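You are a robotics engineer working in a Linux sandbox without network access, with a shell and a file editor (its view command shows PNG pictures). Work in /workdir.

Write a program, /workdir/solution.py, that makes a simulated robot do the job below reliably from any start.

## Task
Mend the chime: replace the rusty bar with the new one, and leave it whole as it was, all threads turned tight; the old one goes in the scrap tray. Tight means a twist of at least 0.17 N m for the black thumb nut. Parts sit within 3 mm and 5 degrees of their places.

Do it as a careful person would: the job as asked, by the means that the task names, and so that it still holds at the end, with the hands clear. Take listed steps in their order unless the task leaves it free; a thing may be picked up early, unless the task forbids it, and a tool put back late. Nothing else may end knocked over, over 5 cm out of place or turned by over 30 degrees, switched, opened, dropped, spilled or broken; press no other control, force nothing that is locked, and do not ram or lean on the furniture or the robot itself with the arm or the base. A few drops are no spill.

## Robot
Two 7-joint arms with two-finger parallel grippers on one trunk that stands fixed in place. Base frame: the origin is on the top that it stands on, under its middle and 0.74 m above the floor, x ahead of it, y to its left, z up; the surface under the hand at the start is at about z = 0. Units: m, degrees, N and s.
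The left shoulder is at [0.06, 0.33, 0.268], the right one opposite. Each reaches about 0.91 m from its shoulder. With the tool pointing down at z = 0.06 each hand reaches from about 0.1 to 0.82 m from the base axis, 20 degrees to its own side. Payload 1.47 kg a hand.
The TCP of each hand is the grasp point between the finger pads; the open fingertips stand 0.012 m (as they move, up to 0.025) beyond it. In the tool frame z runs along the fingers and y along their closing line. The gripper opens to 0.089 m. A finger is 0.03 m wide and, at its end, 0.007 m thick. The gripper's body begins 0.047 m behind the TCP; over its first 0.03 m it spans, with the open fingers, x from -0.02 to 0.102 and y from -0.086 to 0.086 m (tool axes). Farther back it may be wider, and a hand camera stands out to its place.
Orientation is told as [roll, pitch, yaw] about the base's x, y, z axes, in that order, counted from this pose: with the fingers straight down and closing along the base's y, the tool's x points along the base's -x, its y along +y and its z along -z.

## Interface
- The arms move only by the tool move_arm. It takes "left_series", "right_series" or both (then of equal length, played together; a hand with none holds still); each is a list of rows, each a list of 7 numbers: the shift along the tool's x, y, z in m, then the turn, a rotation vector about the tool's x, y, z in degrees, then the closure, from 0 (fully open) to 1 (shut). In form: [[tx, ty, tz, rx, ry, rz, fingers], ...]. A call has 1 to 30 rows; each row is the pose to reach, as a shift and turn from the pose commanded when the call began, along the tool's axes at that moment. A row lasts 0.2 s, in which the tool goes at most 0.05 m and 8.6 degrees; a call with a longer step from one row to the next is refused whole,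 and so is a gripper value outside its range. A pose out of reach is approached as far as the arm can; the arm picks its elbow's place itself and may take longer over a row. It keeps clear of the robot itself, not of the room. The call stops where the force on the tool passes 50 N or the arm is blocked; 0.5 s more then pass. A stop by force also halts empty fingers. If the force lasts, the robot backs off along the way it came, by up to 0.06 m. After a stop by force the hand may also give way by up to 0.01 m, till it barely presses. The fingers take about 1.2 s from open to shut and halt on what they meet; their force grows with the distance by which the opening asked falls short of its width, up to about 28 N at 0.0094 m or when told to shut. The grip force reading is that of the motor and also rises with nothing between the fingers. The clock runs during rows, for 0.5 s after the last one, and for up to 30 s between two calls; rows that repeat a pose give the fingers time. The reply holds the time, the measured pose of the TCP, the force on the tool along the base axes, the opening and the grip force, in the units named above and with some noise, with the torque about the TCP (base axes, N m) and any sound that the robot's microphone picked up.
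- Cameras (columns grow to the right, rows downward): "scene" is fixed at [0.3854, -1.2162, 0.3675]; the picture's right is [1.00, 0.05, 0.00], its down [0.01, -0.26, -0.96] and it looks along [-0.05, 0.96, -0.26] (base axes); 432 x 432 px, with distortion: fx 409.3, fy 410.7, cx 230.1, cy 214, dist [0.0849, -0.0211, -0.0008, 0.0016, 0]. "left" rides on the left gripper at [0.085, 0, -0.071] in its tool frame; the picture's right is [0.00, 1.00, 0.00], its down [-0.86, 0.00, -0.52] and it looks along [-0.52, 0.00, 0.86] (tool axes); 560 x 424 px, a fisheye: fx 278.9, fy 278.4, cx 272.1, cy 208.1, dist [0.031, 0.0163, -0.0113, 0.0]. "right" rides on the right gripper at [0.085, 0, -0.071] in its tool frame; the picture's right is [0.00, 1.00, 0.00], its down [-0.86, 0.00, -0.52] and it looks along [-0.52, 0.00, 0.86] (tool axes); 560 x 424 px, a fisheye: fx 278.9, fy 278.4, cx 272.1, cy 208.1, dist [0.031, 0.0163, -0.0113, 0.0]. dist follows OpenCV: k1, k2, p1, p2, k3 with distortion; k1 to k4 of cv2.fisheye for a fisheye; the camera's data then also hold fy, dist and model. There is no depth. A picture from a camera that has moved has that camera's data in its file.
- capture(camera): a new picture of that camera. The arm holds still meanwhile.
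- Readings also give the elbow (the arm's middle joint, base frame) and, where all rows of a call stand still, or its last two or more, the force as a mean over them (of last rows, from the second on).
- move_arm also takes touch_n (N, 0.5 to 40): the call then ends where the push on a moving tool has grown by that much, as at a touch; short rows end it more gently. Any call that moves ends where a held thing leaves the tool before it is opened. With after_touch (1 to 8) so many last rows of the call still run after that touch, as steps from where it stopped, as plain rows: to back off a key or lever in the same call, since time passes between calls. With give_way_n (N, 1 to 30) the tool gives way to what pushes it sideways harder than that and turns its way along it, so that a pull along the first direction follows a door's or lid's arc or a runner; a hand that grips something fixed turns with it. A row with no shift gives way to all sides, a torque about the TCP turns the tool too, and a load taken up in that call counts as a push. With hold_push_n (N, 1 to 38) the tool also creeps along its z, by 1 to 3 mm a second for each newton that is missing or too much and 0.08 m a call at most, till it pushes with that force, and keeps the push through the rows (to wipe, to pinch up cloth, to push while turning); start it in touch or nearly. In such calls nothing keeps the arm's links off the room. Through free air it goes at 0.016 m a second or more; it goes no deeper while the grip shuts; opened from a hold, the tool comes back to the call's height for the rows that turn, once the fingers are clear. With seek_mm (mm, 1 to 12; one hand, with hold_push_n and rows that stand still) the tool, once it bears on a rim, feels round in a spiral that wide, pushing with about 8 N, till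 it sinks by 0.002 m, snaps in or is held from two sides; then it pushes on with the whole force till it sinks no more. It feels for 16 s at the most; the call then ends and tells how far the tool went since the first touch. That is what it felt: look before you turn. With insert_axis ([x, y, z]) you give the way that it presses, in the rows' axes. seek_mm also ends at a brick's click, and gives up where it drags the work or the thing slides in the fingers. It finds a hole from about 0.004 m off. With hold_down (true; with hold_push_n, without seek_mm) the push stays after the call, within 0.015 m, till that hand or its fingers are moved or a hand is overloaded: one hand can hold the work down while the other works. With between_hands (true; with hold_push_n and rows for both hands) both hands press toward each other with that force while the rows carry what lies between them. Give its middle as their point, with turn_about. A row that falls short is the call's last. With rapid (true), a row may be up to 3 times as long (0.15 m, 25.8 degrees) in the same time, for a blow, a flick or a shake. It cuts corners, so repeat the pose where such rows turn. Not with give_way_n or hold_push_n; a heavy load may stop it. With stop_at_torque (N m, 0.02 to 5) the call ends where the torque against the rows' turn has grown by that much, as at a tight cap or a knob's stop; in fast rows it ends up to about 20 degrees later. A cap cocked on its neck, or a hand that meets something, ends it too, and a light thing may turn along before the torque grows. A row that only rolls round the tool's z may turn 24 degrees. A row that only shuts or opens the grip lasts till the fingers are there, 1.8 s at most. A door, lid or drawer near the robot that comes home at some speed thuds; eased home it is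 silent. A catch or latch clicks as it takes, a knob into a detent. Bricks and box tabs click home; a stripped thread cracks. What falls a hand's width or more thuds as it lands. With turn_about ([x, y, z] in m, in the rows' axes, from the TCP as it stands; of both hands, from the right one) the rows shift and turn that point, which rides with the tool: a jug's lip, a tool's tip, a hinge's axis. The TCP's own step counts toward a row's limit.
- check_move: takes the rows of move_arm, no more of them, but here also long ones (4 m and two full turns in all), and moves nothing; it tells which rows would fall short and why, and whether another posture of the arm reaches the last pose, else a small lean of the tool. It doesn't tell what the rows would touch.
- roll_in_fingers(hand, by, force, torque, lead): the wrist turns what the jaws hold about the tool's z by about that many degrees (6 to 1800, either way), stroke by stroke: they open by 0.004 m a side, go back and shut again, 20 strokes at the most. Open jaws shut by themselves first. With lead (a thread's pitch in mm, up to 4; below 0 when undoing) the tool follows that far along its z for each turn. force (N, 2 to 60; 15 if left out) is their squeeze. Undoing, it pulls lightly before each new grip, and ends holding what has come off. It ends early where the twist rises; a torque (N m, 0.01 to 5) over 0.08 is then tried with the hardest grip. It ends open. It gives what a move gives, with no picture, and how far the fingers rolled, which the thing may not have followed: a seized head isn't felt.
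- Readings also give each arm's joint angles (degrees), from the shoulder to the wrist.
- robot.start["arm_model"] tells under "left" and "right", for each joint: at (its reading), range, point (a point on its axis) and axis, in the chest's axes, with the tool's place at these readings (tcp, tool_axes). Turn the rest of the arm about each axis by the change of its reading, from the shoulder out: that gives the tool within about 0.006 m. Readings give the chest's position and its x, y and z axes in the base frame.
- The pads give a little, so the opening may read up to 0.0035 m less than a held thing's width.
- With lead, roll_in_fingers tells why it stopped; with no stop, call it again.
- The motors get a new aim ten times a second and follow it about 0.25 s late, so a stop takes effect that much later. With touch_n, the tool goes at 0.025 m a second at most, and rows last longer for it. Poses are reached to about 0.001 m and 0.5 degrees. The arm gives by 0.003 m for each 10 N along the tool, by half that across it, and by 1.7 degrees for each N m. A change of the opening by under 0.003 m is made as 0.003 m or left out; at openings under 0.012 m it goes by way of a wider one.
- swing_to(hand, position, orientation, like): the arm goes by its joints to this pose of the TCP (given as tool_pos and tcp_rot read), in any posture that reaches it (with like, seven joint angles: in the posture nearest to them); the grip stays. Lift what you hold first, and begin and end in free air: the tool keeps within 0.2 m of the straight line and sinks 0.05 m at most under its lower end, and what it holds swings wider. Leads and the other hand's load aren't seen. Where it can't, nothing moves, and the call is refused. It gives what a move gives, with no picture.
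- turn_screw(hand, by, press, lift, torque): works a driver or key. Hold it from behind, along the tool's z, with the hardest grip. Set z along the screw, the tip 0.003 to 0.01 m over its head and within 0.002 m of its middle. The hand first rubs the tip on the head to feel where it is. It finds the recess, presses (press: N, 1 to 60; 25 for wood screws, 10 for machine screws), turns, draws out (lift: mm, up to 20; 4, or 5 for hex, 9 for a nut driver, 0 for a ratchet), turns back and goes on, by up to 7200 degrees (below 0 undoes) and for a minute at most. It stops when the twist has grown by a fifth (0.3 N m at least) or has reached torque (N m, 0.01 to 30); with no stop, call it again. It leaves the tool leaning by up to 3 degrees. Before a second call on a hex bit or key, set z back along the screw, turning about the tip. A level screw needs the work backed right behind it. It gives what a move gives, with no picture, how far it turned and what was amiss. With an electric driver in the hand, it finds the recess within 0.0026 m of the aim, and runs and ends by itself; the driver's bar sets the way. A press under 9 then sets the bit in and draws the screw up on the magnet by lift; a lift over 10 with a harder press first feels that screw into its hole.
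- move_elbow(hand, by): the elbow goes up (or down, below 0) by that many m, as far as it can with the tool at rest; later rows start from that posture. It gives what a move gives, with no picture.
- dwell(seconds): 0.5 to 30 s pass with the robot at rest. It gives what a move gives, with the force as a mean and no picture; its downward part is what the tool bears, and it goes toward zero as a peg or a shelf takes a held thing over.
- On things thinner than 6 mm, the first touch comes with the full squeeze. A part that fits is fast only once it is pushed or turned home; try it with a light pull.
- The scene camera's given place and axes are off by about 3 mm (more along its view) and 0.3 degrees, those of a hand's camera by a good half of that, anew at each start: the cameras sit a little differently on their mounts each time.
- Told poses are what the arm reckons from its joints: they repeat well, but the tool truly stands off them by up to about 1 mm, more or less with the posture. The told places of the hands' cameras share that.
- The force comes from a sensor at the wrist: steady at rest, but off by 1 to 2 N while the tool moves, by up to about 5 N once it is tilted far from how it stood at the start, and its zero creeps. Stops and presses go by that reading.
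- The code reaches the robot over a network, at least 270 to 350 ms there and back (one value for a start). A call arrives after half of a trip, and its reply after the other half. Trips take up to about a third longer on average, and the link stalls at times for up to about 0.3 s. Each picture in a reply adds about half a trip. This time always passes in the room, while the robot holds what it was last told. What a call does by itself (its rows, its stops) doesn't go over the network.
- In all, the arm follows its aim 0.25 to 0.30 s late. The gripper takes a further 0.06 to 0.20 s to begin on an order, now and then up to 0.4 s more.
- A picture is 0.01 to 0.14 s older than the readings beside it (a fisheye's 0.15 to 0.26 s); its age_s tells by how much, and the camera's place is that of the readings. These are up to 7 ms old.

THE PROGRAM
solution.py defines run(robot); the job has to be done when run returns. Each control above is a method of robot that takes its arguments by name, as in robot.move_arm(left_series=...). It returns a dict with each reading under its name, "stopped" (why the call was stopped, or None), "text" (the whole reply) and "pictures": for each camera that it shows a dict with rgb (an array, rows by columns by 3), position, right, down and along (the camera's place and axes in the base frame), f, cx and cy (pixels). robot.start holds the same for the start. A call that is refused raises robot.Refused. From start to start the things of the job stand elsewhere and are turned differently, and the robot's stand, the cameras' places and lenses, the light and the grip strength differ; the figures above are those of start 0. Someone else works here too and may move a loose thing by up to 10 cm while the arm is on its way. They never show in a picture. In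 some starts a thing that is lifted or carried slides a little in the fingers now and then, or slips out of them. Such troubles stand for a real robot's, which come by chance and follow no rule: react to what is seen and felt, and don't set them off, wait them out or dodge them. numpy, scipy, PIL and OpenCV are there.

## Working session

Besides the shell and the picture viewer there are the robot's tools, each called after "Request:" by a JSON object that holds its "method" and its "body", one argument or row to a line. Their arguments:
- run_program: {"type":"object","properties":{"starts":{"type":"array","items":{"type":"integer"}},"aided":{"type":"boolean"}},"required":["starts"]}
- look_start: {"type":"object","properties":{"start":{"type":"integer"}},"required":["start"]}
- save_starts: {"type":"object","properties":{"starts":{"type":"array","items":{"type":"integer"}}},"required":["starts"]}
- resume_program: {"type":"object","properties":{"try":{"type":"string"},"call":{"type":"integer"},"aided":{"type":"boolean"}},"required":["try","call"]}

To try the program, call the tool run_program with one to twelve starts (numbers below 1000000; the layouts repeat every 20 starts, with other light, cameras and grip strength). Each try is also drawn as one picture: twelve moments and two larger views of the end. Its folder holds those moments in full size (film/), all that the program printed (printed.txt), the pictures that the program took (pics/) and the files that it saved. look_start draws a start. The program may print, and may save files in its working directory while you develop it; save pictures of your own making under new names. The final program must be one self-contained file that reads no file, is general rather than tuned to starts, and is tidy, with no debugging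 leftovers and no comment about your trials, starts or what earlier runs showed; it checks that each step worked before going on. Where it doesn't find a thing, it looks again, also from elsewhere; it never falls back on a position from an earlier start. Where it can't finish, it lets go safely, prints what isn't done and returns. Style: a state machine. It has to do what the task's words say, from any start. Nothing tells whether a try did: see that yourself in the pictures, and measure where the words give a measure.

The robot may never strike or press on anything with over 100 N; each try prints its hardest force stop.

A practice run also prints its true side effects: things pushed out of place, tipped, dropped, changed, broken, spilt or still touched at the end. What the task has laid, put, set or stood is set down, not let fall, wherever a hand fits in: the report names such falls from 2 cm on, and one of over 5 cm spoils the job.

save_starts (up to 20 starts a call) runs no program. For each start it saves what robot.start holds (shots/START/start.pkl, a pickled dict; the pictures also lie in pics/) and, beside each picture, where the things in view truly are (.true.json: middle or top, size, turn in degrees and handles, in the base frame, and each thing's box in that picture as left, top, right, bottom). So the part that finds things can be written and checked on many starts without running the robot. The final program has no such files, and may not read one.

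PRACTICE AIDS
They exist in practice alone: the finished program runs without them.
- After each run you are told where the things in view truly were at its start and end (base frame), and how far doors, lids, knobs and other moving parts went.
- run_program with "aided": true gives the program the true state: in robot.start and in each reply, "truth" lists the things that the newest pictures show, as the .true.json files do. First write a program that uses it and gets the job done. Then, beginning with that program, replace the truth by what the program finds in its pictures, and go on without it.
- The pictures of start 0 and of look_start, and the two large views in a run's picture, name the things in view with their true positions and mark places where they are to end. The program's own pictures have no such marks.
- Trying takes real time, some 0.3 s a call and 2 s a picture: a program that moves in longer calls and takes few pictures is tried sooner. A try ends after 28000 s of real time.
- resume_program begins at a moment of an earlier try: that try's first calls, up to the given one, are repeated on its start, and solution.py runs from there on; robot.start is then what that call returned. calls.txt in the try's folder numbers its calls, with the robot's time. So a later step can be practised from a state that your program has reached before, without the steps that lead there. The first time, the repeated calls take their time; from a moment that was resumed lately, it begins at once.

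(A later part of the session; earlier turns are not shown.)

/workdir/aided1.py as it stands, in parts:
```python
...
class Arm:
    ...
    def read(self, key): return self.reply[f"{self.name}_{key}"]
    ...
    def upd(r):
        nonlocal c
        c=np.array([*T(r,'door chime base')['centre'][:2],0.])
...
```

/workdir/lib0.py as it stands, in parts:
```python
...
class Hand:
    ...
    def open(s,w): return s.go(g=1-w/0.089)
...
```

```bash
cd /workdir; cat aided1.py
```

```text
import math, pickle, traceback
import numpy as np
from scipy.spatial.transform import Rotation
_log=open('log.txt','w'); _print=print
def print(*a): _print(*a,file=_log,flush=True)
np.set_printoptions(precision=4,suppress=True)
UP = np.array([0.0, 0.0, 1.0])
def wrap(a): return (a + 180.0) % 360.0 - 180.0
def bearing(v): return math.degrees(math.atan2(v[1], v[0]))
def turn(deg): return Rotation.from_euler("z", deg, degrees=True).as_matrix()
DOWN = np.diag([1.0, -1.0, -1.0])
def attitude(heading, lean=0.0):
    return Rotation.from_euler("yz", [lean, heading], degrees=True).as_matrix() @ DOWN
SHOTS=[]
class Arm:
    def __init__(self, robot, name):
        self.robot, self.name = robot, name
        self.shoulder = np.array(robot.start["arm_model"][name]["point"][0])
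        self.reply = robot.start; self.closure = 0.0
        self.resync()
    def read(self, key): return self.reply[f"{self.name}_{key}"]
    def measured(self):
        r = Rotation.from_euler("xyz", self.read("tcp_rot"), degrees=True).as_matrix()
        return np.array(self.read("tool_pos"), float), r @ np.diag([-1.0, 1.0, -1.0])
    def resync(self): self.p, self.R = self.measured()
    @property
    def heading(self): return bearing(self.R[:, 0])
    @property
    def lean(self): return math.degrees(math.asin(-self.R[2, 0]))
    def show(s,tag=''):
        ex=[l[:120] for l in s.reply['text'].split('\n') if not l.startswith(('left_','right_','clock','chest')) and 'joints allow' not in l]
        print(tag,s.name[0],s.reply['clock'],s.read('tool_pos'),s.read('tcp_rot'),'F',s.read('ft_force'),'Mz',s.read('moment')[2],'w',s.read('grip_width'),s.read('grasp_force'),'J',[int(x) for x in s.read('joint angles')],*ex)
    def play(self, poses, **opt):
        while poses:
            rows = []
            for p, R, closure in poses[:30]:
                spin = Rotation.from_matrix(self.R.T @ R).as_rotvec(degrees=True)
                if np.linalg.norm(spin) > 160: break
                rows.append([float(x) for x in (*self.R.T @ (p - self.p), *spin, closure)])
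            self.reply = self.robot.move_arm(**{f"{self.name}_series": rows}, **opt)
            self.closure = rows[-1][6]
            short = "out of reach" in self.reply["text"]
            if short or self.reply["stopped"]: self.show('   !')
            if short or self.reply["stopped"] or "hold_push_n" in opt:
                self.resync(); return not (short or self.reply["stopped"])
            self.p, self.R = poses[len(rows) - 1][:2]
            poses = poses[len(rows):]
        return True
    def go(self, p=None, heading=None, lean=0.0, width=None, step=0.035, rest=0, **opt):
        p = self.p if p is None else np.asarray(p, float)
        heading = self.heading if heading is None else heading
        closure = self.closure if width is None else 1 - width / 0.089
        b0, b1 = bearing(self.p - self.shoulder), bearing(p - self.shoulder)
        spin = wrap(heading - b1) - wrap(self.heading - b0) + wrap(b1 - b0)
        h0, l0 = self.heading, self.lean
        n = max(1, math.ceil(max(np.linalg.norm(p - self.p) / step, math.hypot(spin, lean - l0) / 7.5)))
        poses = [(self.p + (p - self.p) * k, attitude(h0 + spin * k, l0 + (lean - l0) * k), closure) for k in np.arange(1, n + 1) / n]
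        return self.play(poses + poses[-1:] * rest, **opt)
    def shift(self, d, **opt): return self.go(self.p + d, lean=self.lean, **opt)
    def fingers(self, width): return self.play([(self.p, self.R, 1 - width / 0.089)])
    def snap(self, tag, cam=None):
        r = self.robot.capture(camera=cam or self.name)
        if not cam: self.reply = r
        pickle.dump(dict(pic=r['pictures'][cam or self.name], truth=r.get('truth'), arm=self.name, read={k:v for k,v in r.items() if k not in('pictures','truth')}), open(f'{len(SHOTS):02d}_{tag}.pkl','wb')); SHOTS.append(tag)
        return r
    def roll(self, **kw):
        self.reply = self.robot.roll_in_fingers(hand=self.name, **kw); self.resync()
        self.closure = 1.0 if self.read('grasp_force')>5 else 1 - self.read('grip_width') / 0.089
        self.show('roll'); return self.reply['stopped']
    def swing(self, p, heading, like):
        rot = Rotation.from_matrix(attitude(heading) @ np.diag([-1.0, 1.0, -1.0])).as_euler('xyz', degrees=True)
        self.reply = self.robot.swing_to(hand=self.name, position=[float(x) for x in p], orientation=[float(x) for x in rot], like=[float(x) for x in like]); self.resync(); self.show('swing')
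LAST={}
def T(r,name,near=None):
    ts=[t for t in r['truth'] if t['name']==name and 'centre' in t]
    if near is not None and ts: return min(ts,key=lambda t:np.linalg.norm(np.array(t['centre'])-near))
    if ts: LAST[name]=ts[0]
    return LAST[name]
def run(robot):
    try: job(robot)
    except Exception: print(traceback.format_exc()); _print(traceback.format_exc()[-300:])
def job(robot):
    arms=[Arm(robot,'left'),Arm(robot,'right')]
    for n in ('door chime base','new bar','scrap tray','chime cover'): T(robot.start,n)
    for a in arms:
        a.go([*a.p[:2],max(0.32,a.p[2])]); a.snap('surveyA')
    for a in arms:
        a.go(heading=bearing(a.p-a.shoulder)); a.snap('surveyB'); a.show()
    b=LAST['door chime base']; c=np.array([*b['centre'][:2],0.]); yaw=b['yaw']
    near,far=sorted(arms,key=lambda a:np.linalg.norm(a.shoulder-c))
    U=turn(yaw)[:,0]; V=turn(yaw)[:,1]; s=np.sign((far.shoulder-near.shoulder)@V); W=s*V
    def P(u,w,z): return c+U*u+W*w+UP*z
    def Hd(phi): return yaw+s*phi
    def upd(r):
        nonlocal c
        c=np.array([*T(r,'door chime base')['centre'][:2],0.])
    def held(a,tag,name):
        r=a.snap(tag); p,R=a.measured(); t=T(r,name,p); d=R.T@(np.array(t['centre'])-p)
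        print('   held',tag,name,d,'yaw',round(wrap(t['yaw']-a.heading),1),'tilt',t['tilt'],'w',a.read('grip_width'),'Fz',a.read('ft_force')[2]); return t
    near.go(P(0.30,-0.06,0.32),Hd(0)); near.snap('nearA'); near.go(P(0.22,0,0.2),Hd(0),width=0); near.snap('nearB'); near.show()
    far.go(P(-0.13,0.17,0.32),Hd(0)); far.snap('spotA'); far.go(heading=Hd(90)); far.snap('spotB')
    far.go(P(-0.02,0.02,0.32),Hd(90)); far.snap('cover0');far.show()
    far.go(P(0,0,0.19),Hd(40),rest=1); far.snap('cover1'); far.go(P(0,0,0.19),Hd(130),rest=1); far.snap('cover2'); far.go(P(0,0,0.17),Hd(90),width=0.065,rest=1); far.snap('cover3'); far.show()
    hold=P(0.139,0,0.047)
    near.go(hold+U*0.04+UP*0.06,Hd(0),25); near.go(hold+UP*0.008,lean=25); near.shift(-UP*0.016,step=0.002,touch_n=3); near.shift(-UP*0.003,rest=2); near.show('holding')
    far.go(P(0,0,0.1045),rest=1); far.fingers(0); far.show('gripped')
    for i in range(8):
        far.shift(UP*0.003,rest=2); far.show('pull'); print('      nearF',far.reply[near.name+'_ft_force'])
        if 'pop' in far.reply['text']: break
    far.shift(UP*0.02,step=0.01,rest=2); held(far,'coverheld','chime cover')
    far.go([*far.p[:2],0.21],step=0.02); held(far,'coverheld','chime cover')
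    near.shift(UP*0.03+U*0.01); near.go(P(0.25,-0.03,0.2),Hd(0),width=0.089); near.go(P(0.33,-0.12,0.36))
    sy=np.sign(far.shoulder[1])
    if s>0: via=np.array([0.17,0.0,0.21]); spot=np.array([0.25,0.2,0.21]) ; hs=Hd(135) if c[0]<0.2 else Hd(90)
    else: via=P(-0.02,0.1,0.21); spot=P(-0.05,0.22,0.21); hs=Hd(90)
    if c[0]<0.2: spot=np.array([0.28,0.21,0.21])
    far.go(via,hs,step=0.02); held(far,'coverheld','chime cover'); far.go(spot,Hd(90),step=0.02); held(far,'coverheld','chime cover')
    far.go([*spot[:2],0.097],step=0.02); held(far,'coverheld','chime cover'); far.shift(-UP*0.02,step=0.002,touch_n=3); far.fingers(0.065); far.shift(UP*0.11); far.snap('coverdown'); far.show()
    def park():
        d=P(0.445,-0.21,0)-near.shoulder; d/=np.linalg.norm(d); b=bearing(d); p=near.shoulder+d*0.475+UP*0.36
        near.go(p,b); j=b*np.sign(-near.shoulder[1]); near.show()
        near.swing(p,b,[-140,0,j+140,90,0,90,0]); return p,b,j
    pk=park()
    far.go(via,Hd(90),width=0.089); far.go(P(0,0,0.2))
    for phi in (130,75,20): far.go(P(0,0,0.17),Hd(phi),rest=1); r=far.snap('open')
    upd(r); rb=T(r,'rusty bar'); wr=np.sign((rb['centre']-c)@W)*0.046; print('rusty',rb)
    rests={1:(0.127,-0.01),-1:(0.127,0.05)}
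    def strokes(n,sign,xy,**opt):
        h=Hd(72); op=1-0.034/0.089; p=np.array([*xy,0.0865])
        for i in range(n):
            a0=h+60*sign
            h0=far.heading; k=max(1,math.ceil(abs(wrap(a0-h0))/23.9))
            poses=[(far.p,far.R,op)]+[(far.p+(p-far.p)*j/k,attitude(h0+wrap(a0-h0)*j/k),op) for j in range(1,k+1)]
            return_=far.play(poses+[(p,attitude(a0),op),(p,attitude(a0),1.0)]+[(p-UP*sign*0.00033*j/6,attitude(a0-sign*20*j),1.0) for j in range(1,7)],**opt)
            if i%4==0: far.show('stroke')
            if not return_: return False
        return True
    for k in (1,-1):
        far.go(P(k*0.0455,wr,0.125),Hd(72),width=0.04,rest=1); r=far.snap('overnut'); n=np.array(T(r,'black thumb nut',far.p)['centre']); far.show()
        far.go([*n[:2],0.083],rest=1); far.roll(by=-80,lead=-1.0)
        far.go([*n[:2],0.0865],width=0.034)
        strokes(15,-1,n[:2]); far.fingers(0.034); far.go(heading=Hd(72)); print(T(far.snap('unscrewing'),'black thumb nut',far.p))
        for i in range(4):
            st=far.roll(by=-900,lead=-1.0)
            if st and 'come off' in st: break
        held(far,'nutheld','black thumb nut')
        far.go([*far.p[:2],0.105],Hd(72),step=0.01); held(far,'nutheld','black thumb nut')
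        far.go(P(0.127,wr,0.105),Hd(50),step=0.02); far.go(P(*rests[k],0.09),step=0.02); held(far,'nutheld','black thumb nut')
        far.go(P(*rests[k],0.053),step=0.02); far.shift(-UP*0.016,step=0.0015,touch_n=3); far.fingers(0.04); far.go(P(*rests[k],0.11)); far.snap('nutdown')
    far.go(P(0,0,0.17),Hd(75),width=0.089); far.snap('nonuts'); far.go(via); far.go([*spot[:2],0.25]); far.show()
    near.swing(pk[0],pk[1],[pk[2],0,0,90,0,90,0])
    t=T(robot.start,'scrap tray'); tc=np.array([*t['centre'][:2],0]); near.go(tc+UP*0.3,Hd(0)); near.go(tc+UP*0.2); near.snap('tray')
    gate=P(0.18,-0.02,0.17)
    near.go(gate,Hd(0)); near.go(P(0.03,0,0.17),Hd(80),rest=1); near.snap('nopen'); near.go(P(0.03,0,0.17),Hd(40),rest=1); near.snap('nopen'); near.go(P(0.03,0,0.17),Hd(0),rest=1); near.snap('nopen')
    near.go(P(0.0,wr,0.125),Hd(0),width=0.04,rest=1); r=near.snap('overbar'); near.show(); rb=T(r,'rusty bar'); upd(r)
    near.go([*rb['centre'][:2],0.0725],rest=1); near.show(); near.fingers(0); near.show('bar')
    held(near,'oldheld','rusty bar'); near.shift(UP*0.015,step=0.003); near.show(); near.go([*near.p[:2],0.115],step=0.015); held(near,'oldheld','rusty bar')
    near.go(P(0.18,-0.03,0.115),step=0.02); held(near,'oldheld','rusty bar')
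    near.go(tc+UP*0.1,step=0.02); r=near.snap('overtray'); t=T(r,'scrap tray'); tc=np.array([*t['centre'][:2],0]); near.go(tc+UP*0.1,t['yaw'],step=0.02); held(near,'oldheld','rusty bar')
    near.go(tc+UP*0.038,step=0.02); near.shift(-UP*0.015,step=0.0015,touch_n=3); near.fingers(0.045); near.go(tc+UP*0.17); r=near.snap('olddown')
    t=T(r,'new bar')
    for z in (0.17,0.10):
        near.go([*t['centre'][:2],z],t['yaw'],width=0.05,rest=1); r=near.snap('newbar'); t=T(r,'new bar'); print(t)
    near.go([*t['centre'][:2],0.06],t['yaw'],width=0.042);near.go([*t['centre'][:2],0.0395],step=0.003,touch_n=3); near.show(); near.fingers(0); near.show('newbar')
    held(near,'newheld','new bar'); near.go([*near.p[:2],0.115],step=0.015); held(near,'newheld','new bar')
    near.go(P(0.18,-0.03,0.115),Hd(0),step=0.02); held(near,'newheld','new bar')
    near.go(P(0,wr,0.115),step=0.02,rest=1); t=held(near,'newheld','new bar')
    near.go(P(0,wr,0.092),step=0.01,rest=1); t=held(near,'newheld','new bar')
    near.go(near.measured()[0]+(P(0,wr,0)-t['centre'])*[1,1,0],rest=1); t=held(near,'newheld','new bar'); print(P(0,wr,0),t)
    near.go([*near.p[:2],0.067],step=0.0015,touch_n=3); t=held(near,'newheld','new bar'); print(t); near.fingers(0.04); near.go([*near.p[:2],0.125]); r=near.snap('newdown'); print(T(r,'new bar'))
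    near.go(gate,width=0.089); near.go(P(0.33,-0.12,0.36)); park()
    far.go(via,Hd(75)); far.go(P(0,0,0.17),rest=1); r=far.snap('withnew'); upd(r)
    for k in (-1,1):
        far.go(P(*rests[k],0.11),Hd(50),width=0.04,rest=1); r=far.snap('loosenut'); n=np.array(T(r,'black thumb nut',P(*rests[k],0.026))['centre']); print(n)
        far.go([*n[:2],n[2]+0.0195],rest=1); far.fingers(0); far.show('nut'); held(far,'nutheld','black thumb nut')
        far.go([*n[:2],0.105],step=0.015); held(far,'nutheld','black thumb nut')
        far.go(P(0.127,wr,0.105),step=0.02); far.go(P(k*0.0455,wr,0.105),Hd(72+60*s),step=0.02,rest=1); t=held(far,'nutheld','black thumb nut'); upd(far.reply)
        st=P(k*0.0455,wr,0)
        far.go(far.measured()[0]+(st-t['centre'])*[1,1,0]-UP*0.01,rest=1); held(far,'nutheld','black thumb nut')
        far.shift(-UP*0.015,step=0.001,touch_n=3); print(held(far,'nutheld','black thumb nut')); h=far.heading
        far.play([(far.p,attitude(h-12*i),1.0) for i in range(1,11)],hold_push_n=4); far.show('started')
        far.shift(UP*0.004,step=0.001,touch_n=5); far.show('tug'); far.fingers(0.034); far.go([*st[:2],0.0865])
        strokes(15,1,st[:2]); far.fingers(0.034); far.go([*st[:2],0.083],Hd(72))
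        for i in range(4):
            if far.roll(by=900,lead=1.0,torque=0.25): break
        print(T(far.snap('tight'),'black thumb nut',far.p)); far.go([*st[:2],0.083],Hd(72)); far.roll(by=90,lead=1.0,torque=0.25); print(T(far.snap('tight'),'black thumb nut',far.p))
        far.go([*st[:2],0.12])
    far.go(P(0,0,0.17),Hd(90),width=0.089,rest=1); r=far.snap('done'); upd(r)
    far.go(via); far.go(spot,Hd(90),width=0.065); r=far.snap('coveraside'); t=T(r,'chime cover'); print(t)
    far.go([*t['centre'][:2],0.16],t['yaw']+s*90); far.snap('coveraside'); far.go([*t['centre'][:2],0.0865],rest=1); far.fingers(0); far.go([*t['centre'][:2],0.21],step=0.02); held(far,'coverheld','chime cover')
    far.go(via,hs,step=0.02); held(far,'coverheld','chime cover'); far.go(P(0,0,0.21),Hd(90),step=0.02,rest=1); held(far,'coverheld','chime cover')
    far.go(P(0,0,0.165),step=0.02,rest=1); t=held(far,'coverheld','chime cover')
    far.go(far.measured()[0]+(c-t['centre'])*[1,1,0]-UP*0.035,step=0.01,rest=1,touch_n=4); held(far,'coverheld','chime cover')
    far.shift(-UP*0.04,step=0.002,touch_n=4); print(held(far,'coverheld','chime cover'))
    for f in (8,14,20,26,32):
        far.play([(far.p,far.R,1.0)]*8,hold_push_n=f); far.show(f'press{f}')
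        if 'click' in far.reply['text']: break
    print(held(far,'coverheld','chime cover'))
    far.shift(UP*0.008,step=0.001,touch_n=10); far.show('tug'); far.fingers(0.065); far.go(P(0,0,0.2),width=0.089); r=far.snap('end'); print(T(r,'chime cover'))
```

```bash
cd /workdir; cat geo.py; cat kin.py; cat mont.py; cat mk.sh; ls runs
```

```text
import numpy as np, cv2, pickle, json
def project(pic,P):
    P=np.asarray(P,float); d=P-pic['position']
    x=d@pic['right']; y=d@pic['down']; z=d@pic['along']; k=pic['dist']
    if pic['model']=='fisheye':
        r=np.hypot(x,y)+1e-12; t=np.arctan2(r,z); t2=t*t
        s=t*(1+t2*(k[0]+t2*(k[1]+t2*(k[2]+t2*k[3]))))/r
        a,b=x*s,y*s; bad=t>1.35
    else:
        bad=z<0.05; z=np.maximum(z,0.05); x=x/z;y=y/z; r2=x*x+y*y; s=1+r2*(k[0]+r2*(k[1]+r2*k[4])); bad=bad|(r2>1.2)
        a=x*s+2*k[2]*x*y+k[3]*(r2+2*x*x); b=y*s+k[2]*(r2+2*y*y)+2*k[3]*x*y
    out=np.stack([a*pic['f']+pic['cx'],b*pic['fy']+pic['cy']],-1); out[bad]=-1e3
    return out
def ortho(pic,c,yaw,z,ur,vr,res):
    a=np.radians(yaw); U=np.array([np.cos(a),np.sin(a),0]); V=np.array([-U[1],U[0],0])
    us=np.arange(ur[0],ur[1],res); vs=np.arange(vr[1],vr[0],-res)
    P=np.array([c[0],c[1],z])+us[None,:,None]*U+vs[:,None,None]*V
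    q=project(pic,P).astype(np.float32)
    return cv2.remap(pic['rgb'],q[...,0],q[...,1],cv2.INTER_CUBIC)
def things(i):
    th={}
    for c in ['scene','right','left']:
        for t in json.load(open(f'/workdir/shots/{i}/pics/000_{c}.true.json'))['things']:
            if 'centre' in t: th[t['name']]=t
    return th
def load(f): return pickle.load(open(f,'rb'))
def gridded(pic,c,yaw,z,ur,vr,res,step=0.02):
    o=ortho(pic,c,yaw,z,ur,vr,res)[:,:,::-1].copy()
    o=(255*(o/255.)**0.7).astype(np.uint8)
    for g in np.arange(-0.3,0.31,step):
        x=int(round((g-ur[0])/res)); y=int(round((vr[1]-g)/res))
        cv2.line(o,(x,0),(x,8),(0,255,255)); cv2.putText(o,str(int(round(g*1000))),(x-10,20),0,0.35,(0,255,255))
        cv2.line(o,(0,y),(8,y),(0,255,255)); cv2.putText(o,str(int(round(g*1000))),(10,y+4),0,0.35,(0,255,255))
        for h in np.arange(-0.3,0.31,step): cv2.circle(o,(x,int(round((vr[1]-h)/res))),1,(255,255,0),-1)
    return o
import numpy as np, pickle
from scipy.spatial.transform import Rotation as Rot
from scipy.optimize import least_squares
from lib0 import rpy, unrpy
S=pickle.load(open('/workdir/shots/0/start.pkl','rb'))
def fk(side,q,pts=False):
    m=S['arm_model'][side]; R=np.eye(3); t=np.zeros(3); P=[]
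    for a,p,ax,qi in zip(m['at'],m['point'],m['axis'],q):
        p=np.array(p); ax=np.array(ax); ax=ax/np.linalg.norm(ax)
        P.append(R@p+t+[0,0,0.268])
        Ri=Rot.from_rotvec(ax*np.radians(qi-a)).as_matrix()
        t=R@(p-Ri@p)+t; R=R@Ri
    tcp=R@np.array(m['tcp'])+t+[0,0,0.268]; Rt=R@np.array(m['tool_axes']).T
    return (tcp,Rt,np.array(P)) if pts else (tcp,Rt)
def ik(side,p,R,q0,j3=0):
    def res(q):
        t,Rt=fk(side,q); return np.r_[(t-p)*1000,Rot.from_matrix(Rt@R.T).as_rotvec(degrees=True),(q[2]-j3)]
    r=least_squares(res,q0); return r.x,r.cost
if __name__=='__main__':
    np.set_printoptions(precision=3,suppress=True)
    for side in ('right','left'):
        print(side,fk(side,[0,0,0,90,0,90,0],True))
    for z in (0.05,0.1,0.2,0.3):
      for r in (0.165,0.212,0.26):
        a=np.radians(38); p=np.array([0.06+r*np.cos(a),-0.33+r*np.sin(a),z])
        q,c=ik('right',p,rpy(0,0,225),[38,-40,0,150,0,60,0]); print(z,r,q.round(0),round(c,3),fk('right',q,True)[2][3])
import sys,cv2,numpy as np
# usage: mont.py scale cols files...
sc=float(sys.argv[1]); cols=int(sys.argv[2]); ims=[cv2.imread(f) for f in sys.argv[3:]]
h=max(i.shape[0] for i in ims); w=max(i.shape[1] for i in ims)
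ims=[cv2.copyMakeBorder(i,0,h-i.shape[0],0,w-i.shape[1],cv2.BORDER_CONSTANT) for i in ims]
while len(ims)%cols: ims.append(np.zeros_like(ims[0]))
m=np.vstack([np.hstack(ims[k:k+cols]) for k in range(0,len(ims),cols)])
cv2.imwrite('/workdir/tmp/a.png',cv2.resize(m,None,fx=sc,fy=sc,interpolation=cv2.INTER_CUBIC if sc>1 else cv2.INTER_AREA))
#!/bin/bash
cat lib0.py $1 > solution.py
002_start0
003_start0
004_start0
005_start0
006_start0
007_start0
008_start0
009_start13
009_start14
009_start16
009_start19
009_start5
009_start9
010_start0
011_start0
012_start0
013_start0
013_start14
013_start16
013_start19
013_start5
013_start9
```

```bash
cd /workdir; python - <<'E'
s=open('aided1.py').read()
s=s.replace("        if not cam: self.reply = r\n","        self.last = r\n")
s=s.replace("read={k:v for k,v in r.items() if k not in('pictures','truth')}","read={k:v for k,v in self.reply.items() if k not in('pictures','truth','arm_model')}")
s=s.replace("upd(far.reply)","upd(far.last)")
open('aided1.py','w').write(s)
E
cp aided1.py solution.py
```

```text
(no output)
```

Request:
{"method": "run_program", "body": {
  "starts": [0],
  "aided": true
}}

```text
start 0: the program ran to its end; ended at 735 s after 299 calls; force stops 0; side effects: none; picture: runs/014_start0/film.png
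truly, at the start (base frame, m): new bar middle [0.353, -0.463, 0.019], turned -66.0 degrees; chime cover middle [0.226, -0.198, 0.057], turned -45.0 degrees; scrap tray top [0.544, -0.552, 0.004], turned -45.0 degrees; leaflet middle [0.509, -0.138, 0.133], turned -46.0 degrees; card rest middle [0.353, -0.463, 0.009], turned -66.0 degrees; scrap tray middle [0.544, -0.552, 0.013], turned -45.0 degrees; door chime base middle [0.226, -0.198, 0.03], turned -45.0 degrees
truly, at the end (base frame, m): brass tone bar middle [0.298, -0.147, 0.052], turned -62.0 degrees; new bar middle [0.138, -0.275, 0.002], turned -45.0 degrees; black thumb nut middle [0.196, -0.15, 0.062], turned -114.0 degrees; black thumb nut middle [0.076, -0.191, 0.013], turned -59.0 degrees; black thumb nut middle [0.277, -0.107, 0.062], turned -62.0 degrees; black thumb nut middle [0.319, -0.187, 0.063], turned -59.0 degrees; chime cover middle [0.251, 0.2, 0.039], turned -45.0 degrees; rusty bar middle [0.217, -0.19, 0.052], turned -62.0 degrees; scrap tray top [0.555, -0.541, 0.004], turned -45.0 degrees; door chime base middle [0.257, -0.168, 0.03], turned -62.0 degrees; leaflet middle [0.511, -0.136, 0.133], turned -47.0 degrees; card rest middle [0.353, -0.463, 0.009], turned -66.0 degrees; scrap tray middle [0.555, -0.541, 0.013], turned -45.0 degrees
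```

```bash
cd /workdir; cut -c1-260 runs/014_start0/log.txt | head -120
```

```text
 l 8.4 [0.4624, -0.0311, 0.32] [0.2, -0.1, 138.1] F [0.0, -0.2, -0.2] Mz 0.0 w 0.0889 0.0 J [40, 12, 1, 86, 0, 81, 0]
 r 14.0 [0.4192, -0.4854, 0.32] [0.0, 0.1, 156.8] F [0.4, -0.1, 0.1] Mz 0.01 w 0.0889 0.1 J [-45, -18, 18, 119, 5, 78, -5]
 r 18.4 [0.3816, -0.3533, 0.1994] [0.3, 0.1, 135.2] F [0.3, 0.1, 0.2] Mz 0.01 w 0.0 11.4 J [-39, -32, 32, 147, 18, 62, 24]
 l 27.9 [0.2256, -0.1701, 0.3203] [-0.2, 0.1, -134.9] F [-0.1, 0.2, 0.1] Mz 0.0 w 0.0889 0.0 J [41, 11, 34, 89, -6, 80, 121]
 l 37.7 [0.2258, -0.1978, 0.1704] [-0.1, 0.0, -135.1] F [0.1, 0.1, 0.1] Mz 0.01 w 0.0648 0.0 J [49, 20, 26, 102, -10, 59, 124]
   ! r 43.4 [0.3245, -0.2965, 0.0469] [0.0, -25.1, 135.2] F [0.4, -0.4, 0.1] Mz 0.02 w 0.0 17.5 J [-37, -2, 34, 153, 23, 50, 22] stopped in row 6 (right hand): the force on the tool changed by as much as was asked; the commanded pose now lies on the
holding r 44.8 [0.3246, -0.2965, 0.0468] [0.1, -25.2, 135.2] F [-2.9, 0.7, 10.3] Mz 0.03 w 0.0 22.1 J [-37, -2, 34, 153, 22, 50, 22]
gripped l 48.0 [0.2261, -0.1983, 0.1055] [0.0, -0.1, -135.0] F [1.7, 1.2, 0.3] Mz -0.08 w 0.04 28.1 J [50, 25, 24, 106, -13, 50, 126]
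pull l 49.4 [0.2261, -0.1982, 0.1055] [0.0, -0.1, -135.0] F [2.9, -3.4, -4.6] Mz 0.01 w 0.04 27.7 J [50, 25, 24, 106, -13, 50, 126]
      nearF [-2.8, 0.8, 10.0]
pull l 50.9 [0.2261, -0.1978, 0.1056] [0.0, -0.1, -135.1] F [2.4, -3.7, -7.2] Mz -0.24 w 0.04 27.9 J [50, 25, 24, 106, -13, 50, 126]
      nearF [-3.2, 1.6, 11.0]
pull l 52.4 [0.2253, -0.1979, 0.1142] [0.0, -0.1, -135.0] F [-0.2, 0.0, -1.6] Mz 0.01 w 0.04 27.7 J [50, 25, 25, 106, -13, 51, 126] heard: pop
      nearF [-3.1, 1.6, 10.5]
   held coverheld chime cover [0.     0.0001 0.0482] yaw -90.0 tilt 0 w 0.04 Fz -1.8
   held coverheld chime cover [0.0001 0.0004 0.0485] yaw -90.0 tilt 0 w 0.04 Fz -1.8
   held coverheld chime cover [0.0003 0.0007 0.0479] yaw -90.0 tilt 0 w 0.04 Fz -1.8
   held coverheld chime cover [0.0011 0.0003 0.0485] yaw -90.0 tilt 0 w 0.04 Fz -1.8
   held coverheld chime cover [ 0.0005 -0.0004  0.0488] yaw -90.0 tilt 0 w 0.04 Fz -1.6
   ! l 74.1 [0.2503, 0.1999, 0.0881] [-0.3, 0.1, -135.0] F [-0.1, 0.4, -1.7] Mz 0.01 w 0.04 27.7 J [35, -37, -1, 174, -1, 43, 80] stopped in row 8 (left hand): the force on the tool changed by as much as was asked; the commanded pose now lies on the 
 l 77.6 [0.2493, 0.2012, 0.1974] [0.3, 0.1, -135.0] F [-0.2, 0.2, -0.2] Mz -0.01 w 0.0644 0.1 J [34, -51, 0, 162, 0, 69, 79]
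 r 80.0 [0.3949, -0.6655, 0.3608] [0.0, -0.1, 135.1] F [0.0, 0.3, 0.2] Mz 0.01 w 0.0889 0.0 J [-51, 0, 6, 95, 0, 84, 0]
swing r 82.8 [0.3961, -0.6657, 0.3606] [0.2, -0.2, 135.3] F [0.1, -0.2, -0.2] Mz 0.02 w 0.0889 0.0 J [-133, 6, 93, 95, -6, 85, 5]
rusty {'name': 'rusty bar', 'centre': [0.194, -0.23, 0.052], 'size': [0.152, 0.028, 0.004], 'yaw': -45.0, 'tilt': 0, 'foot_top_z': [0.05, 0.055]}
 l 99.0 [0.2254, -0.2617, 0.1264] [0.2, -0.2, -152.8] F [0.1, -0.2, 0.3] Mz 0.0 w 0.0396 0.2 J [54, 35, 25, 87, -16, 60, 111]
roll l 109.1 [0.2256, -0.262, 0.085] [0.0, -0.4, -72.9] F [-0.4, 0.2, 0.1] Mz 0.01 w 0.0374 0.1 J [84, 37, -13, 90, 9, 53, 175] fingers rolled: -80.0 strokes: 2
stroke l 115.4 [0.2257, -0.2614, 0.087] [-0.3, 0.1, -93.0] F [-0.2, -0.2, 0.1] Mz 0.04 w 0.0248 27.6 J [81, 36, -8, 89, 6, 54, 157]
stroke l 135.5 [0.2257, -0.2614, 0.0868] [-0.2, -0.1, -93.1] F [-0.4, 0.3, 0.0] Mz 0.04 w 0.0248 27.8 J [80, 36, -8, 89, 6, 54, 157]
stroke l 155.8 [0.226, -0.2613, 0.0868] [-0.3, 0.0, -93.1] F [-0.6, -0.2, -0.2] Mz -0.02 w 0.0245 28.6 J [80, 36, -7, 89, 6, 54, 157]
stroke l 176.0 [0.2257, -0.2621, 0.0866] [-0.1, -0.2, -93.0] F [-0.1, -2.3, -0.1] Mz -0.01 w 0.0245 27.5 J [82, 36, -9, 89, 7, 54, 156]
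{'name': 'black thumb nut', 'centre': [0.226, -0.261, 0.067], 'size': [0.025, 0.025, 0.016], 'yaw': 39.0, 'tilt': 0, 'foot_top_z': [0.059, 0.075]}
roll l 222.7 [0.2259, -0.2611, 0.093] [-0.5, -0.1, -73.3] F [-0.1, 0.5, -0.4] Mz 0.01 w 0.0245 26.8 J [82, 36, -10, 89, 8, 54, 175] fingers rolled: -440.0 strokes: 3 stopped: it has come off its thread and is still held
   held nutheld black thumb nut [0.0001 0.0003 0.02  ] yaw 10.3 tilt 0 w 0.0245 Fz -0.4
   ! l 225.0 [0.2261, -0.2614, 0.0944] [0.1, -0.2, -50.0] F [0.0, 0.4, -0.6] Mz 0.01 w 0.0245 28.0 J [118, 58, -66, 86, 54, 71, 175] left hand out of reach, approached as far as the arm can: row 4 (row 4: the arm would meet the robot's body; short by 0.
   held nutheld black thumb nut [0.0004 0.0001 0.0204] yaw 11.0 tilt 0 w 0.0245 Fz -0.6
   ! l 226.7 [0.2264, -0.2612, 0.0942] [0.1, -0.1, -50.0] F [0.1, 0.3, -0.5] Mz 0.01 w 0.0245 28.7 J [118, 58, -66, 86, 54, 71, 175] left hand out of reach, approached as far as the arm can: row 1 (row 1: the arm would meet the robot's body; short by 0.
   held nutheld black thumb nut [0.     0.0003 0.0199] yaw 11.0 tilt 0 w 0.0245 Fz -0.5
   ! l 233.1 [0.3089, -0.2931, 0.046] [-0.2, 0.2, -50.0] F [0.1, 0.6, 0.1] Mz 0.01 w 0.0245 28.1 J [99, 67, -58, 66, 55, 72, 174] stopped in row 8 (left hand): the force on the tool changed by as much as was asked; the commanded pose now lies on the 
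   ! l 237.7 [0.3052, -0.2918, 0.1105] [0.1, -0.2, -44.8] F [-0.2, 0.3, -0.5] Mz 0.01 w 0.0403 0.1 J [104, 86, -99, 63, 91, 100, 175] left hand out of reach, approached as far as the arm can: row 2 (row 2: joint 7 at its end (1 is at the shoulder); short
 l 237.7 [0.3052, -0.2918, 0.1105] [0.1, -0.2, -44.8] F [-0.2, 0.3, -0.5] Mz 0.01 w 0.0403 0.1 J [104, 86, -99, 63, 91, 100, 175] left hand out of reach, approached as far as the arm can: row 2 (row 2: joint 7 at its end (1 is at the shoulder); short
roll l 242.6 [0.309, -0.2934, 0.0827] [0.0, -0.2, -44.8] F [-0.1, 0.4, 0.0] Mz 0.02 w 0.0 21.1 J [104, 88, -97, 64, 91, 97, 175] fingers rolled: 0.0 strokes: 0 stopped: the jaws are shut, and hold nothing
stroke l 250.3 [0.3083, -0.2929, 0.0869] [-0.2, -0.1, -93.0] F [-0.2, 0.3, -0.5] Mz 0.01 w 0.0 22.6 J [103, 87, -97, 63, 91, 98, 126]
stroke l 271.9 [0.3089, -0.2926, 0.0872] [-0.1, 0.0, -93.1] F [-0.2, 0.3, -0.4] Mz 0.01 w 0.0 22.6 J [103, 87, -98, 63, 91, 98, 126]
stroke l 293.5 [0.3085, -0.2927, 0.087] [-0.3, 0.1, -93.1] F [-0.5, 0.2, -0.7] Mz 0.02 w 0.0 22.4 J [103, 87, -97, 63, 91, 98, 127]
stroke l 315.2 [0.3087, -0.2929, 0.0866] [-0.3, -0.1, -92.9] F [-0.1, 0.0, -0.4] Mz 0.0 w 0.0 22.8 J [103, 87, -97, 63, 90, 97, 127]
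{'name': 'black thumb nut', 'centre': [0.309, -0.293, 0.026], 'size': [0.025, 0.025, 0.016], 'yaw': 141.0, 'tilt': 0, 'foot_top_z': [0.018, 0.034]}
roll l 333.5 [0.3082, -0.2928, 0.0868] [-0.3, 0.1, -152.9] F [-0.3, -0.1, -0.3] Mz 0.01 w 0.0 22.6 J [103, 87, -97, 63, 91, 98, 67] fingers rolled: 0.0 strokes: 0 stopped: the jaws are shut, and hold nothing
roll l 335.8 [0.3082, -0.2928, 0.0868] [-0.3, 0.1, -152.9] F [-0.1, 0.3, -0.2] Mz 0.01 w 0.0 22.5 J [103, 87, -97, 63, 91, 98, 67] fingers rolled: 0.0 strokes: 0 stopped: the jaws are shut, and hold nothing
roll l 338.2 [0.3082, -0.2928, 0.0868] [-0.3, 0.1, -152.9] F [0.1, 0.0, -0.1] Mz 0.01 w 0.0 23.1 J [103, 87, -97, 63, 91, 98, 67] fingers rolled: 0.0 strokes: 0 stopped: the jaws are shut, and hold nothing
roll l 340.7 [0.3082, -0.2928, 0.0868] [-0.3, 0.1, -152.9] F [-0.2, 0.2, -0.3] Mz 0.01 w 0.0 22.7 J [103, 87, -97, 63, 91, 98, 67] fingers rolled: 0.0 strokes: 0 stopped: the jaws are shut, and hold nothing
   held nutheld black thumb nut [0.0005 0.0009 0.0608] yaw 113.9 tilt 0 w 0.0 Fz -0.3
   held nutheld black thumb nut [-0.      0.0002  0.0788] yaw 114.0 tilt 0 w 0.0 Fz -0.3
   held nutheld black thumb nut [-0.0555 -0.0608  0.0284] yaw -50.0 tilt 0 w 0.0 Fz -0.2
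   ! l 350.9 [0.3515, -0.252, 0.0422] [0.1, -0.2, -175.2] F [0.1, 0.1, 0.4] Mz 0.0 w 0.0 22.8 J [104, 90, -94, 73, 92, 93, 36] stopped in row 9 (left hand): the force on the tool changed by as much as was asked; the commanded pose now lies on the 
 l 362.2 [0.2498, 0.2012, 0.2491] [0.2, 0.0, -150.0] F [-0.1, -0.2, -0.2] Mz 0.0 w 0.0889 0.0 J [152, 72, -142, 150, 36, 96, 20]
swing r 365.1 [0.396, -0.6661, 0.3596] [0.1, -0.2, 134.8] F [0.1, -0.1, 0.2] Mz 0.03 w 0.0889 0.1 J [-68, 0, 23, 95, 0, 84, 0]
 r 383.6 [0.1925, -0.2295, 0.1241] [0.0, 0.4, 135.2] F [0.4, 0.0, 0.3] Mz 0.03 w 0.0403 0.1 J [16, -74, 26, 179, 26, 75, 61]
 r 386.4 [0.1929, -0.2274, 0.0719] [0.0, 0.1, 135.2] F [0.3, -0.2, 0.4] Mz 0.03 w 0.0403 0.0 J [80, -93, -67, 181, -67, 93, 126]
bar r 388.1 [0.1931, -0.2273, 0.0719] [-0.1, 0.2, 135.4] F [1.0, 0.1, 1.1] Mz 0.06 w 0.0281 28.2 J [80, -93, -67, 181, -67, 93, 125]
   held oldheld rusty bar [0.0004 0.0006 0.0199] yaw 1.0 tilt 0 w 0.0281 Fz 1.1
 r 390.7 [0.1927, -0.2277, 0.0867] [0.5, 0.2, 135.3] F [0.0, 0.5, -12.1] Mz 0.03 w 0.0281 27.8 J [83, -94, -62, 179, -62, 95, 127]
   ! r 392.0 [0.1931, -0.2272, 0.1146] [-0.2, 0.0, 135.0] F [0.4, 0.0, 0.4] Mz 0.03 w 0.0 20.4 J [86, -96, -54, 176, -54, 98, 128] stopped in row 2 (right hand): the held thing left the tool; the commanded pose is now the measured one
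   held oldheld rusty bar [ 0.0005 -0.009   0.0626] yaw 0.0 tilt 0 w 0.0 Fz 0.4
   held oldheld rusty bar [-0.1791  0.0074  0.0637] yaw 0.0 tilt 0 w 0.0 Fz 0.1
   held oldheld rusty bar [-0.4774  0.0091  0.0484] yaw 0.0 tilt 0 w 0.0 Fz 0.2
   ! r 406.4 [0.5445, -0.5521, 0.0282] [0.1, -0.1, 135.1] F [0.0, 0.2, 1.1] Mz 0.03 w 0.0 20.5 J [92, -93, -86, 107, -92, 94, 64] stopped in row 10 (right hand): the force on the tool changed by as much as was asked; the commanded pose now lies on th
{'name': 'new bar', 'centre': [0.353, -0.463, 0.019], 'size': [0.152, 0.028, 0.004], 'yaw': -66.0, 'tilt': 0, 'foot_top_z': [0.017, 0.022]}
{'name': 'new bar', 'centre': [0.353, -0.463, 0.019], 'size': [0.152, 0.028, 0.004], 'yaw': -66.0, 'tilt': 0, 'foot_top_z': [0.017, 0.022]}
 r 419.5 [0.3527, -0.4625, 0.0381] [0.0, 0.0, 114.0] F [0.4, 0.1, 0.1] Mz 0.03 w 0.0425 0.1 J [59, -96, -85, 151, -89, 97, 96]
newbar r 421.1 [0.3527, -0.4624, 0.0384] [-0.1, 0.0, 114.0] F [0.1, -0.1, 0.6] Mz 0.02 w 0.0281 27.4 J [59, -96, -85, 151, -89, 97, 96]
   held newheld new bar [0.0007 0.     0.0194] yaw 0.0 tilt 0 w 0.0281 Fz 0.6
   held newheld new bar [ 0.0008 -0.0003  0.0197] yaw 0.0 tilt 0 w 0.0281 Fz -1.0
   held newheld new bar [ 0.0006 -0.0003  0.0191] yaw 0.0 tilt 0 w 0.0281 Fz -1.0
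   held newheld new bar [0.0014 0.0001 0.0196] yaw 0.0 tilt 0 w 0.0281 Fz -1.5
   held newheld new bar [0.0011 0.0004 0.0198] yaw 0.0 tilt 1 w 0.0281 Fz 1.5
   held newheld new bar [0.0008 0.0004 0.0198] yaw 0.0 tilt 1 w 0.0281 Fz 3.5
[ 0.1935 -0.2265  0.    ] {'name': 'new bar', 'centre': [0.194, -0.226, 0.072], 'size': [0.152, 0.028, 0.004], 'yaw': -45.0, 'tilt': 1, 'foot_top_z': [0.069, 0.075]}
   ! r 436.1 [0.1934, -0.2252, 0.0919] [-0.2, -0.2, 134.9] F [0.1, -0.4, 0.5] Mz 0.04 w 0.0281 27.6 J [81, -91, -59, 179, -59, 91, 125] stopped in row 2 (right hand): the force on the tool changed by as much as was asked; the commanded pose now lies on the
   held newheld new bar [0.0011 0.0002 0.0199] yaw 0.1 tilt 0 w 0.0281 Fz 0.5
{'name': 'new bar', 'centre': [0.194, -0.226, 0.072], 'size': [0.152, 0.028, 0.004], 'yaw': -45.0, 'tilt': 0, 'foot_top_z': [0.07, 0.075]}
{'name': 'new bar', 'centre': [0.191, -0.229, 0.067], 'size': [0.152, 0.028, 0.004], 'yaw': -48.0, 'tilt': 13, 'foot_top_z': [0.052, 0.083]}
 r 446.3 [0.3979, -0.6618, 0.3628] [0.3, 0.1, 135.7] F [0.2, 0.3, 0.3] Mz 0.03 w 0.0886 0.1 J [84, -76, -48, 88, -73, 130, 48]
swing r 451.6 [0.3982, -0.6637, 0.3602] [0.2, -0.1, 135.6] F [0.3, 0.3, 0.2] Mz 0.03 w 0.0886 0.0 J [-133, 6, 94, 95, -7, 85, 5]
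[ 0.316 -0.287  0.026]
nut l 463.2 [0.3157, -0.2867, 0.0458] [0.2, 0.1, -174.9] F [-0.5, -0.1, 0.2] Mz 0.01 w 0.0248 27.8 J [98, 65, -55, 68, 53, 70, 49]
   held nutheld black thumb nut [-0.0026 -0.002   0.0148] yaw 142.0 tilt 52 w 0.0248 Fz 0.2
   held nutheld black thumb nut [-0.0034 -0.0015  0.0147] yaw 142.0 tilt 52 w 0.0248 Fz -0.1
   held nutheld black thumb nut [-0.0031 -0.0011  0.0146] yaw 142.0 tilt 52 w 0.0248 Fz 0.0
   held nutheld black thumb nut [-0.003  -0.0021  0.0152] yaw 142.0 tilt 53 w 0.0245 Fz 2.9
   ! l 474.4 [0.1703, -0.1857, 0.0962] [0.2, -0.1, -92.9] F [-0.5, 0.3, 0.9] Mz 0.02 w 0.0245 27.8 J [135, 41, -66, 110, 45, 58, 135] stopped in row 2 (left hand): the force on the tool changed by as much as was asked; the commanded pose now lies on the 
   held nutheld black thumb nut [-0.0034 -0.0022  0.0152] yaw 142.9 tilt 53 w 0.0245 Fz 0.9
{'name': 'black thumb nut', 'centre': [0.168, -0.189, 0.081], 'size': [0.025, 0.025, 0.016], 'yaw': -130.0, 'tilt': 53, 'foot_top_z': [0.063, 0.1]}
started l 477.8 [0.1696, -0.188, 0.0961] [0.6, 0.3, 146.7] F [0.1, -2.2, 3.7] Mz 0.03 w 0.0245 27.8 J [116, 26, -41, 113, 23, 48, 28]
tug l 479.7 [0.1697, -0.1858, 0.097] [-0.7, 0.0, 146.9] F [-0.3, 0.2, -0.3] Mz 0.0 w 0.0245 27.9 J [116, 26, -41, 112, 22, 49, 29]
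stroke l 487.3 [0.1678, -0.1876, 0.0838] [-0.5, -0.1, 146.9] F [-1.5, -2.5, -0.1] Mz 0.01 w 0.0256 28.7 J [116, 28, -41, 112, 24, 48, 28]
   ! l 497.4 [0.1674, -0.1864, 0.0826] [-0.9, -0.3, 158.2] F [-2.1, 1.6, -0.3] Mz 0.03 w 0.0 20.8 J [117, 29, -43, 112, 25, 49, 38] stopped in row 15 (left hand): the held thing left the tool; the commanded pose is now the measured one
roll l 504.4 [0.1684, -0.1892, 0.0831] [0.0, -0.2, -153.0] F [-0.3, 0.1, 0.0] Mz -0.01 w 0.0 22.4 J [124, 33, -51, 111, 33, 51, 82] fingers rolled: 0.0 strokes: 0 stopped: the jaws are shut, and hold nothing
{'name': 'black thumb nut', 'centre': [0.197, -0.184, 0.062], 'size': [0.025, 0.025, 0.016], 'yaw': -113.0, 'tilt': 0, 'foot_top_z': [0.054, 0.07]}
roll l 508.4 [0.1684, -0.1892, 0.0831] [0.0, -0.2, -153.0] F [-0.5, -0.1, 0.0] Mz 0.0 w 0.0 22.3 J [124, 33, -51, 111, 33, 51, 82] fingers rolled: 0.0 strokes: 0 stopped: the jaws are shut, and hold nothing
{'name': 'black thumb nut', 'centre': [0.197, -0.184, 0.062], 'size': [0.025, 0.025, 0.016], 'yaw': -113.0, 'tilt': 0, 'foot_top_z': [0.054, 0.07]}
[ 0.32  -0.221  0.062]
nut l 516.3 [0.3203, -0.2221, 0.0854] [0.3, 0.2, -175.2] F [0.0, -1.4, 4.7] Mz 0.0 w 0.0205 22.3 J [96, 43, -42, 90, 32, 58, 50]
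   held nutheld black thumb nut [ 0.0001 -0.0062  0.0234] yaw -63.0 tilt 0 w 0.0205 Fz 4.7
   ! l 518.5 [0.3194, -0.2215, 0.1051] [-0.1, 0.1, -175.2] F [-0.5, -0.2, -0.2] Mz 0.0 w 0.0 20.2 J [98, 43, -44, 88, 32, 61, 50] stopped in row 2 (left hand): the held thing left the tool; the commanded pose is now the measured one
   held nutheld black thumb nut [ 0.0002 -0.0084  0.0421] yaw -61.8 tilt 0 w 0.0 Fz -0.2
   held nutheld black thumb nut [ 0.0726 -0.0419  0.043 ] yaw 161.0 tilt 0 w 0.0 Fz -0.2
   held nutheld black thumb nut [0.1232 0.0175 0.0321] yaw -144.0 tilt 0 w 0.0 Fz -0.3
   held nutheld black thumb nut [0.1232 0.018  0.0172] yaw -144.0 tilt 0 w 0.0 Fz 0.1
{'name': 'black thumb nut', 'centre': [0.319, -0.213, 0.063], 'size': [0.025, 0.025, 0.016], 'yaw': -57.0, 'tilt': 0, 'foot_top_z': [0.054, 0.071]}
started l 534.6 [0.2946, -0.3355, 0.0607] [-0.2, 0.0, 147.1] F [-0.3, -0.1, 0.1] Mz 0.01 w 0.0 20.1 J [82, 64, -28, 48, 26, 71, 28]
tug l 536.2 [0.2947, -0.3354, 0.0641] [-0.2, 0.0, 147.1] F [-0.3, 0.1, -0.2] Mz 0.01 w 0.0 20.4 J [82, 64, -28, 48, 26, 71, 28]
stroke l 544.1 [0.2564, -0.261, 0.0859] [0.1, 0.0, 146.7] F [-0.3, -0.1, -0.3] Mz 0.01 w 0.0 22.7 J [95, 42, -31, 86, 24, 58, 24]
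stroke l 565.6 [0.257, -0.261, 0.0859] [0.2, 0.0, 146.8] F [-0.2, -0.2, 0.4] Mz 0.01 w 0.0 23.0 J [96, 43, -32, 86, 25, 58, 23]
stroke l 587.5 [0.2574, -0.2601, 0.0861] [0.2, 0.1, 146.8] F [-0.9, 0.6, 0.0] Mz -0.01 w 0.0 23.1 J [96, 43, -33, 86, 26, 58, 23]
stroke l 609.9 [0.2568, -0.2613, 0.0861] [0.1, -0.2, 146.8] F [-1.0, -0.1, 0.1] Mz 0.0 w 0.0 23.3 J [96, 43, -33, 85, 26, 58, 23]
roll l 666.3 [0.2482, -0.2642, 0.0846] [0.3, -0.2, 86.2] F [-0.8, 0.2, 1.0] Mz 0.01 w 0.0 23.0 J [77, 38, -7, 86, 5, 55, -24] fingers rolled: 220.0 strokes: 3 stopped: the grip shut on nothing
{'name': 'black thumb nut', 'centre': [0.205, -0.182, 0.062], 'size': [0.025, 0.025, 0.016], 'yaw': -111.0, 'tilt': 0, 'foot_top_z': [0.054, 0.07]}
roll l 673.5 [0.2567, -0.2608, 0.0845] [0.3, -0.4, -153.2] F [-1.2, 0.0, 0.6] Mz 0.02 w 0.0 23.2 J [93, 41, -28, 86, 22, 56, 85] fingers rolled: 0.0 strokes: 0 stopped: the jaws are shut, and hold nothing
{'name': 'black thumb nut', 'centre': [0.33, -0.213, 0.063], 'size': [0.025, 0.025, 0.016], 'yaw': -56.0, 'tilt': 0, 'foot_top_z': [0.054, 0.071]}
   ! l 682.2 [0.1921, 0.0619, 0.2106] [0.2, 0.4, -135.1] F [-0.8, -0.2, 0.2] Mz 0.02 w 0.0648 0.1 J [97, -38, -29, 149, -20, 66, 126] the left forearm leant on something, up to 38 N hardest press of base, trunk or arm so far: 38 N stops so far: 1 stopped in ro
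```

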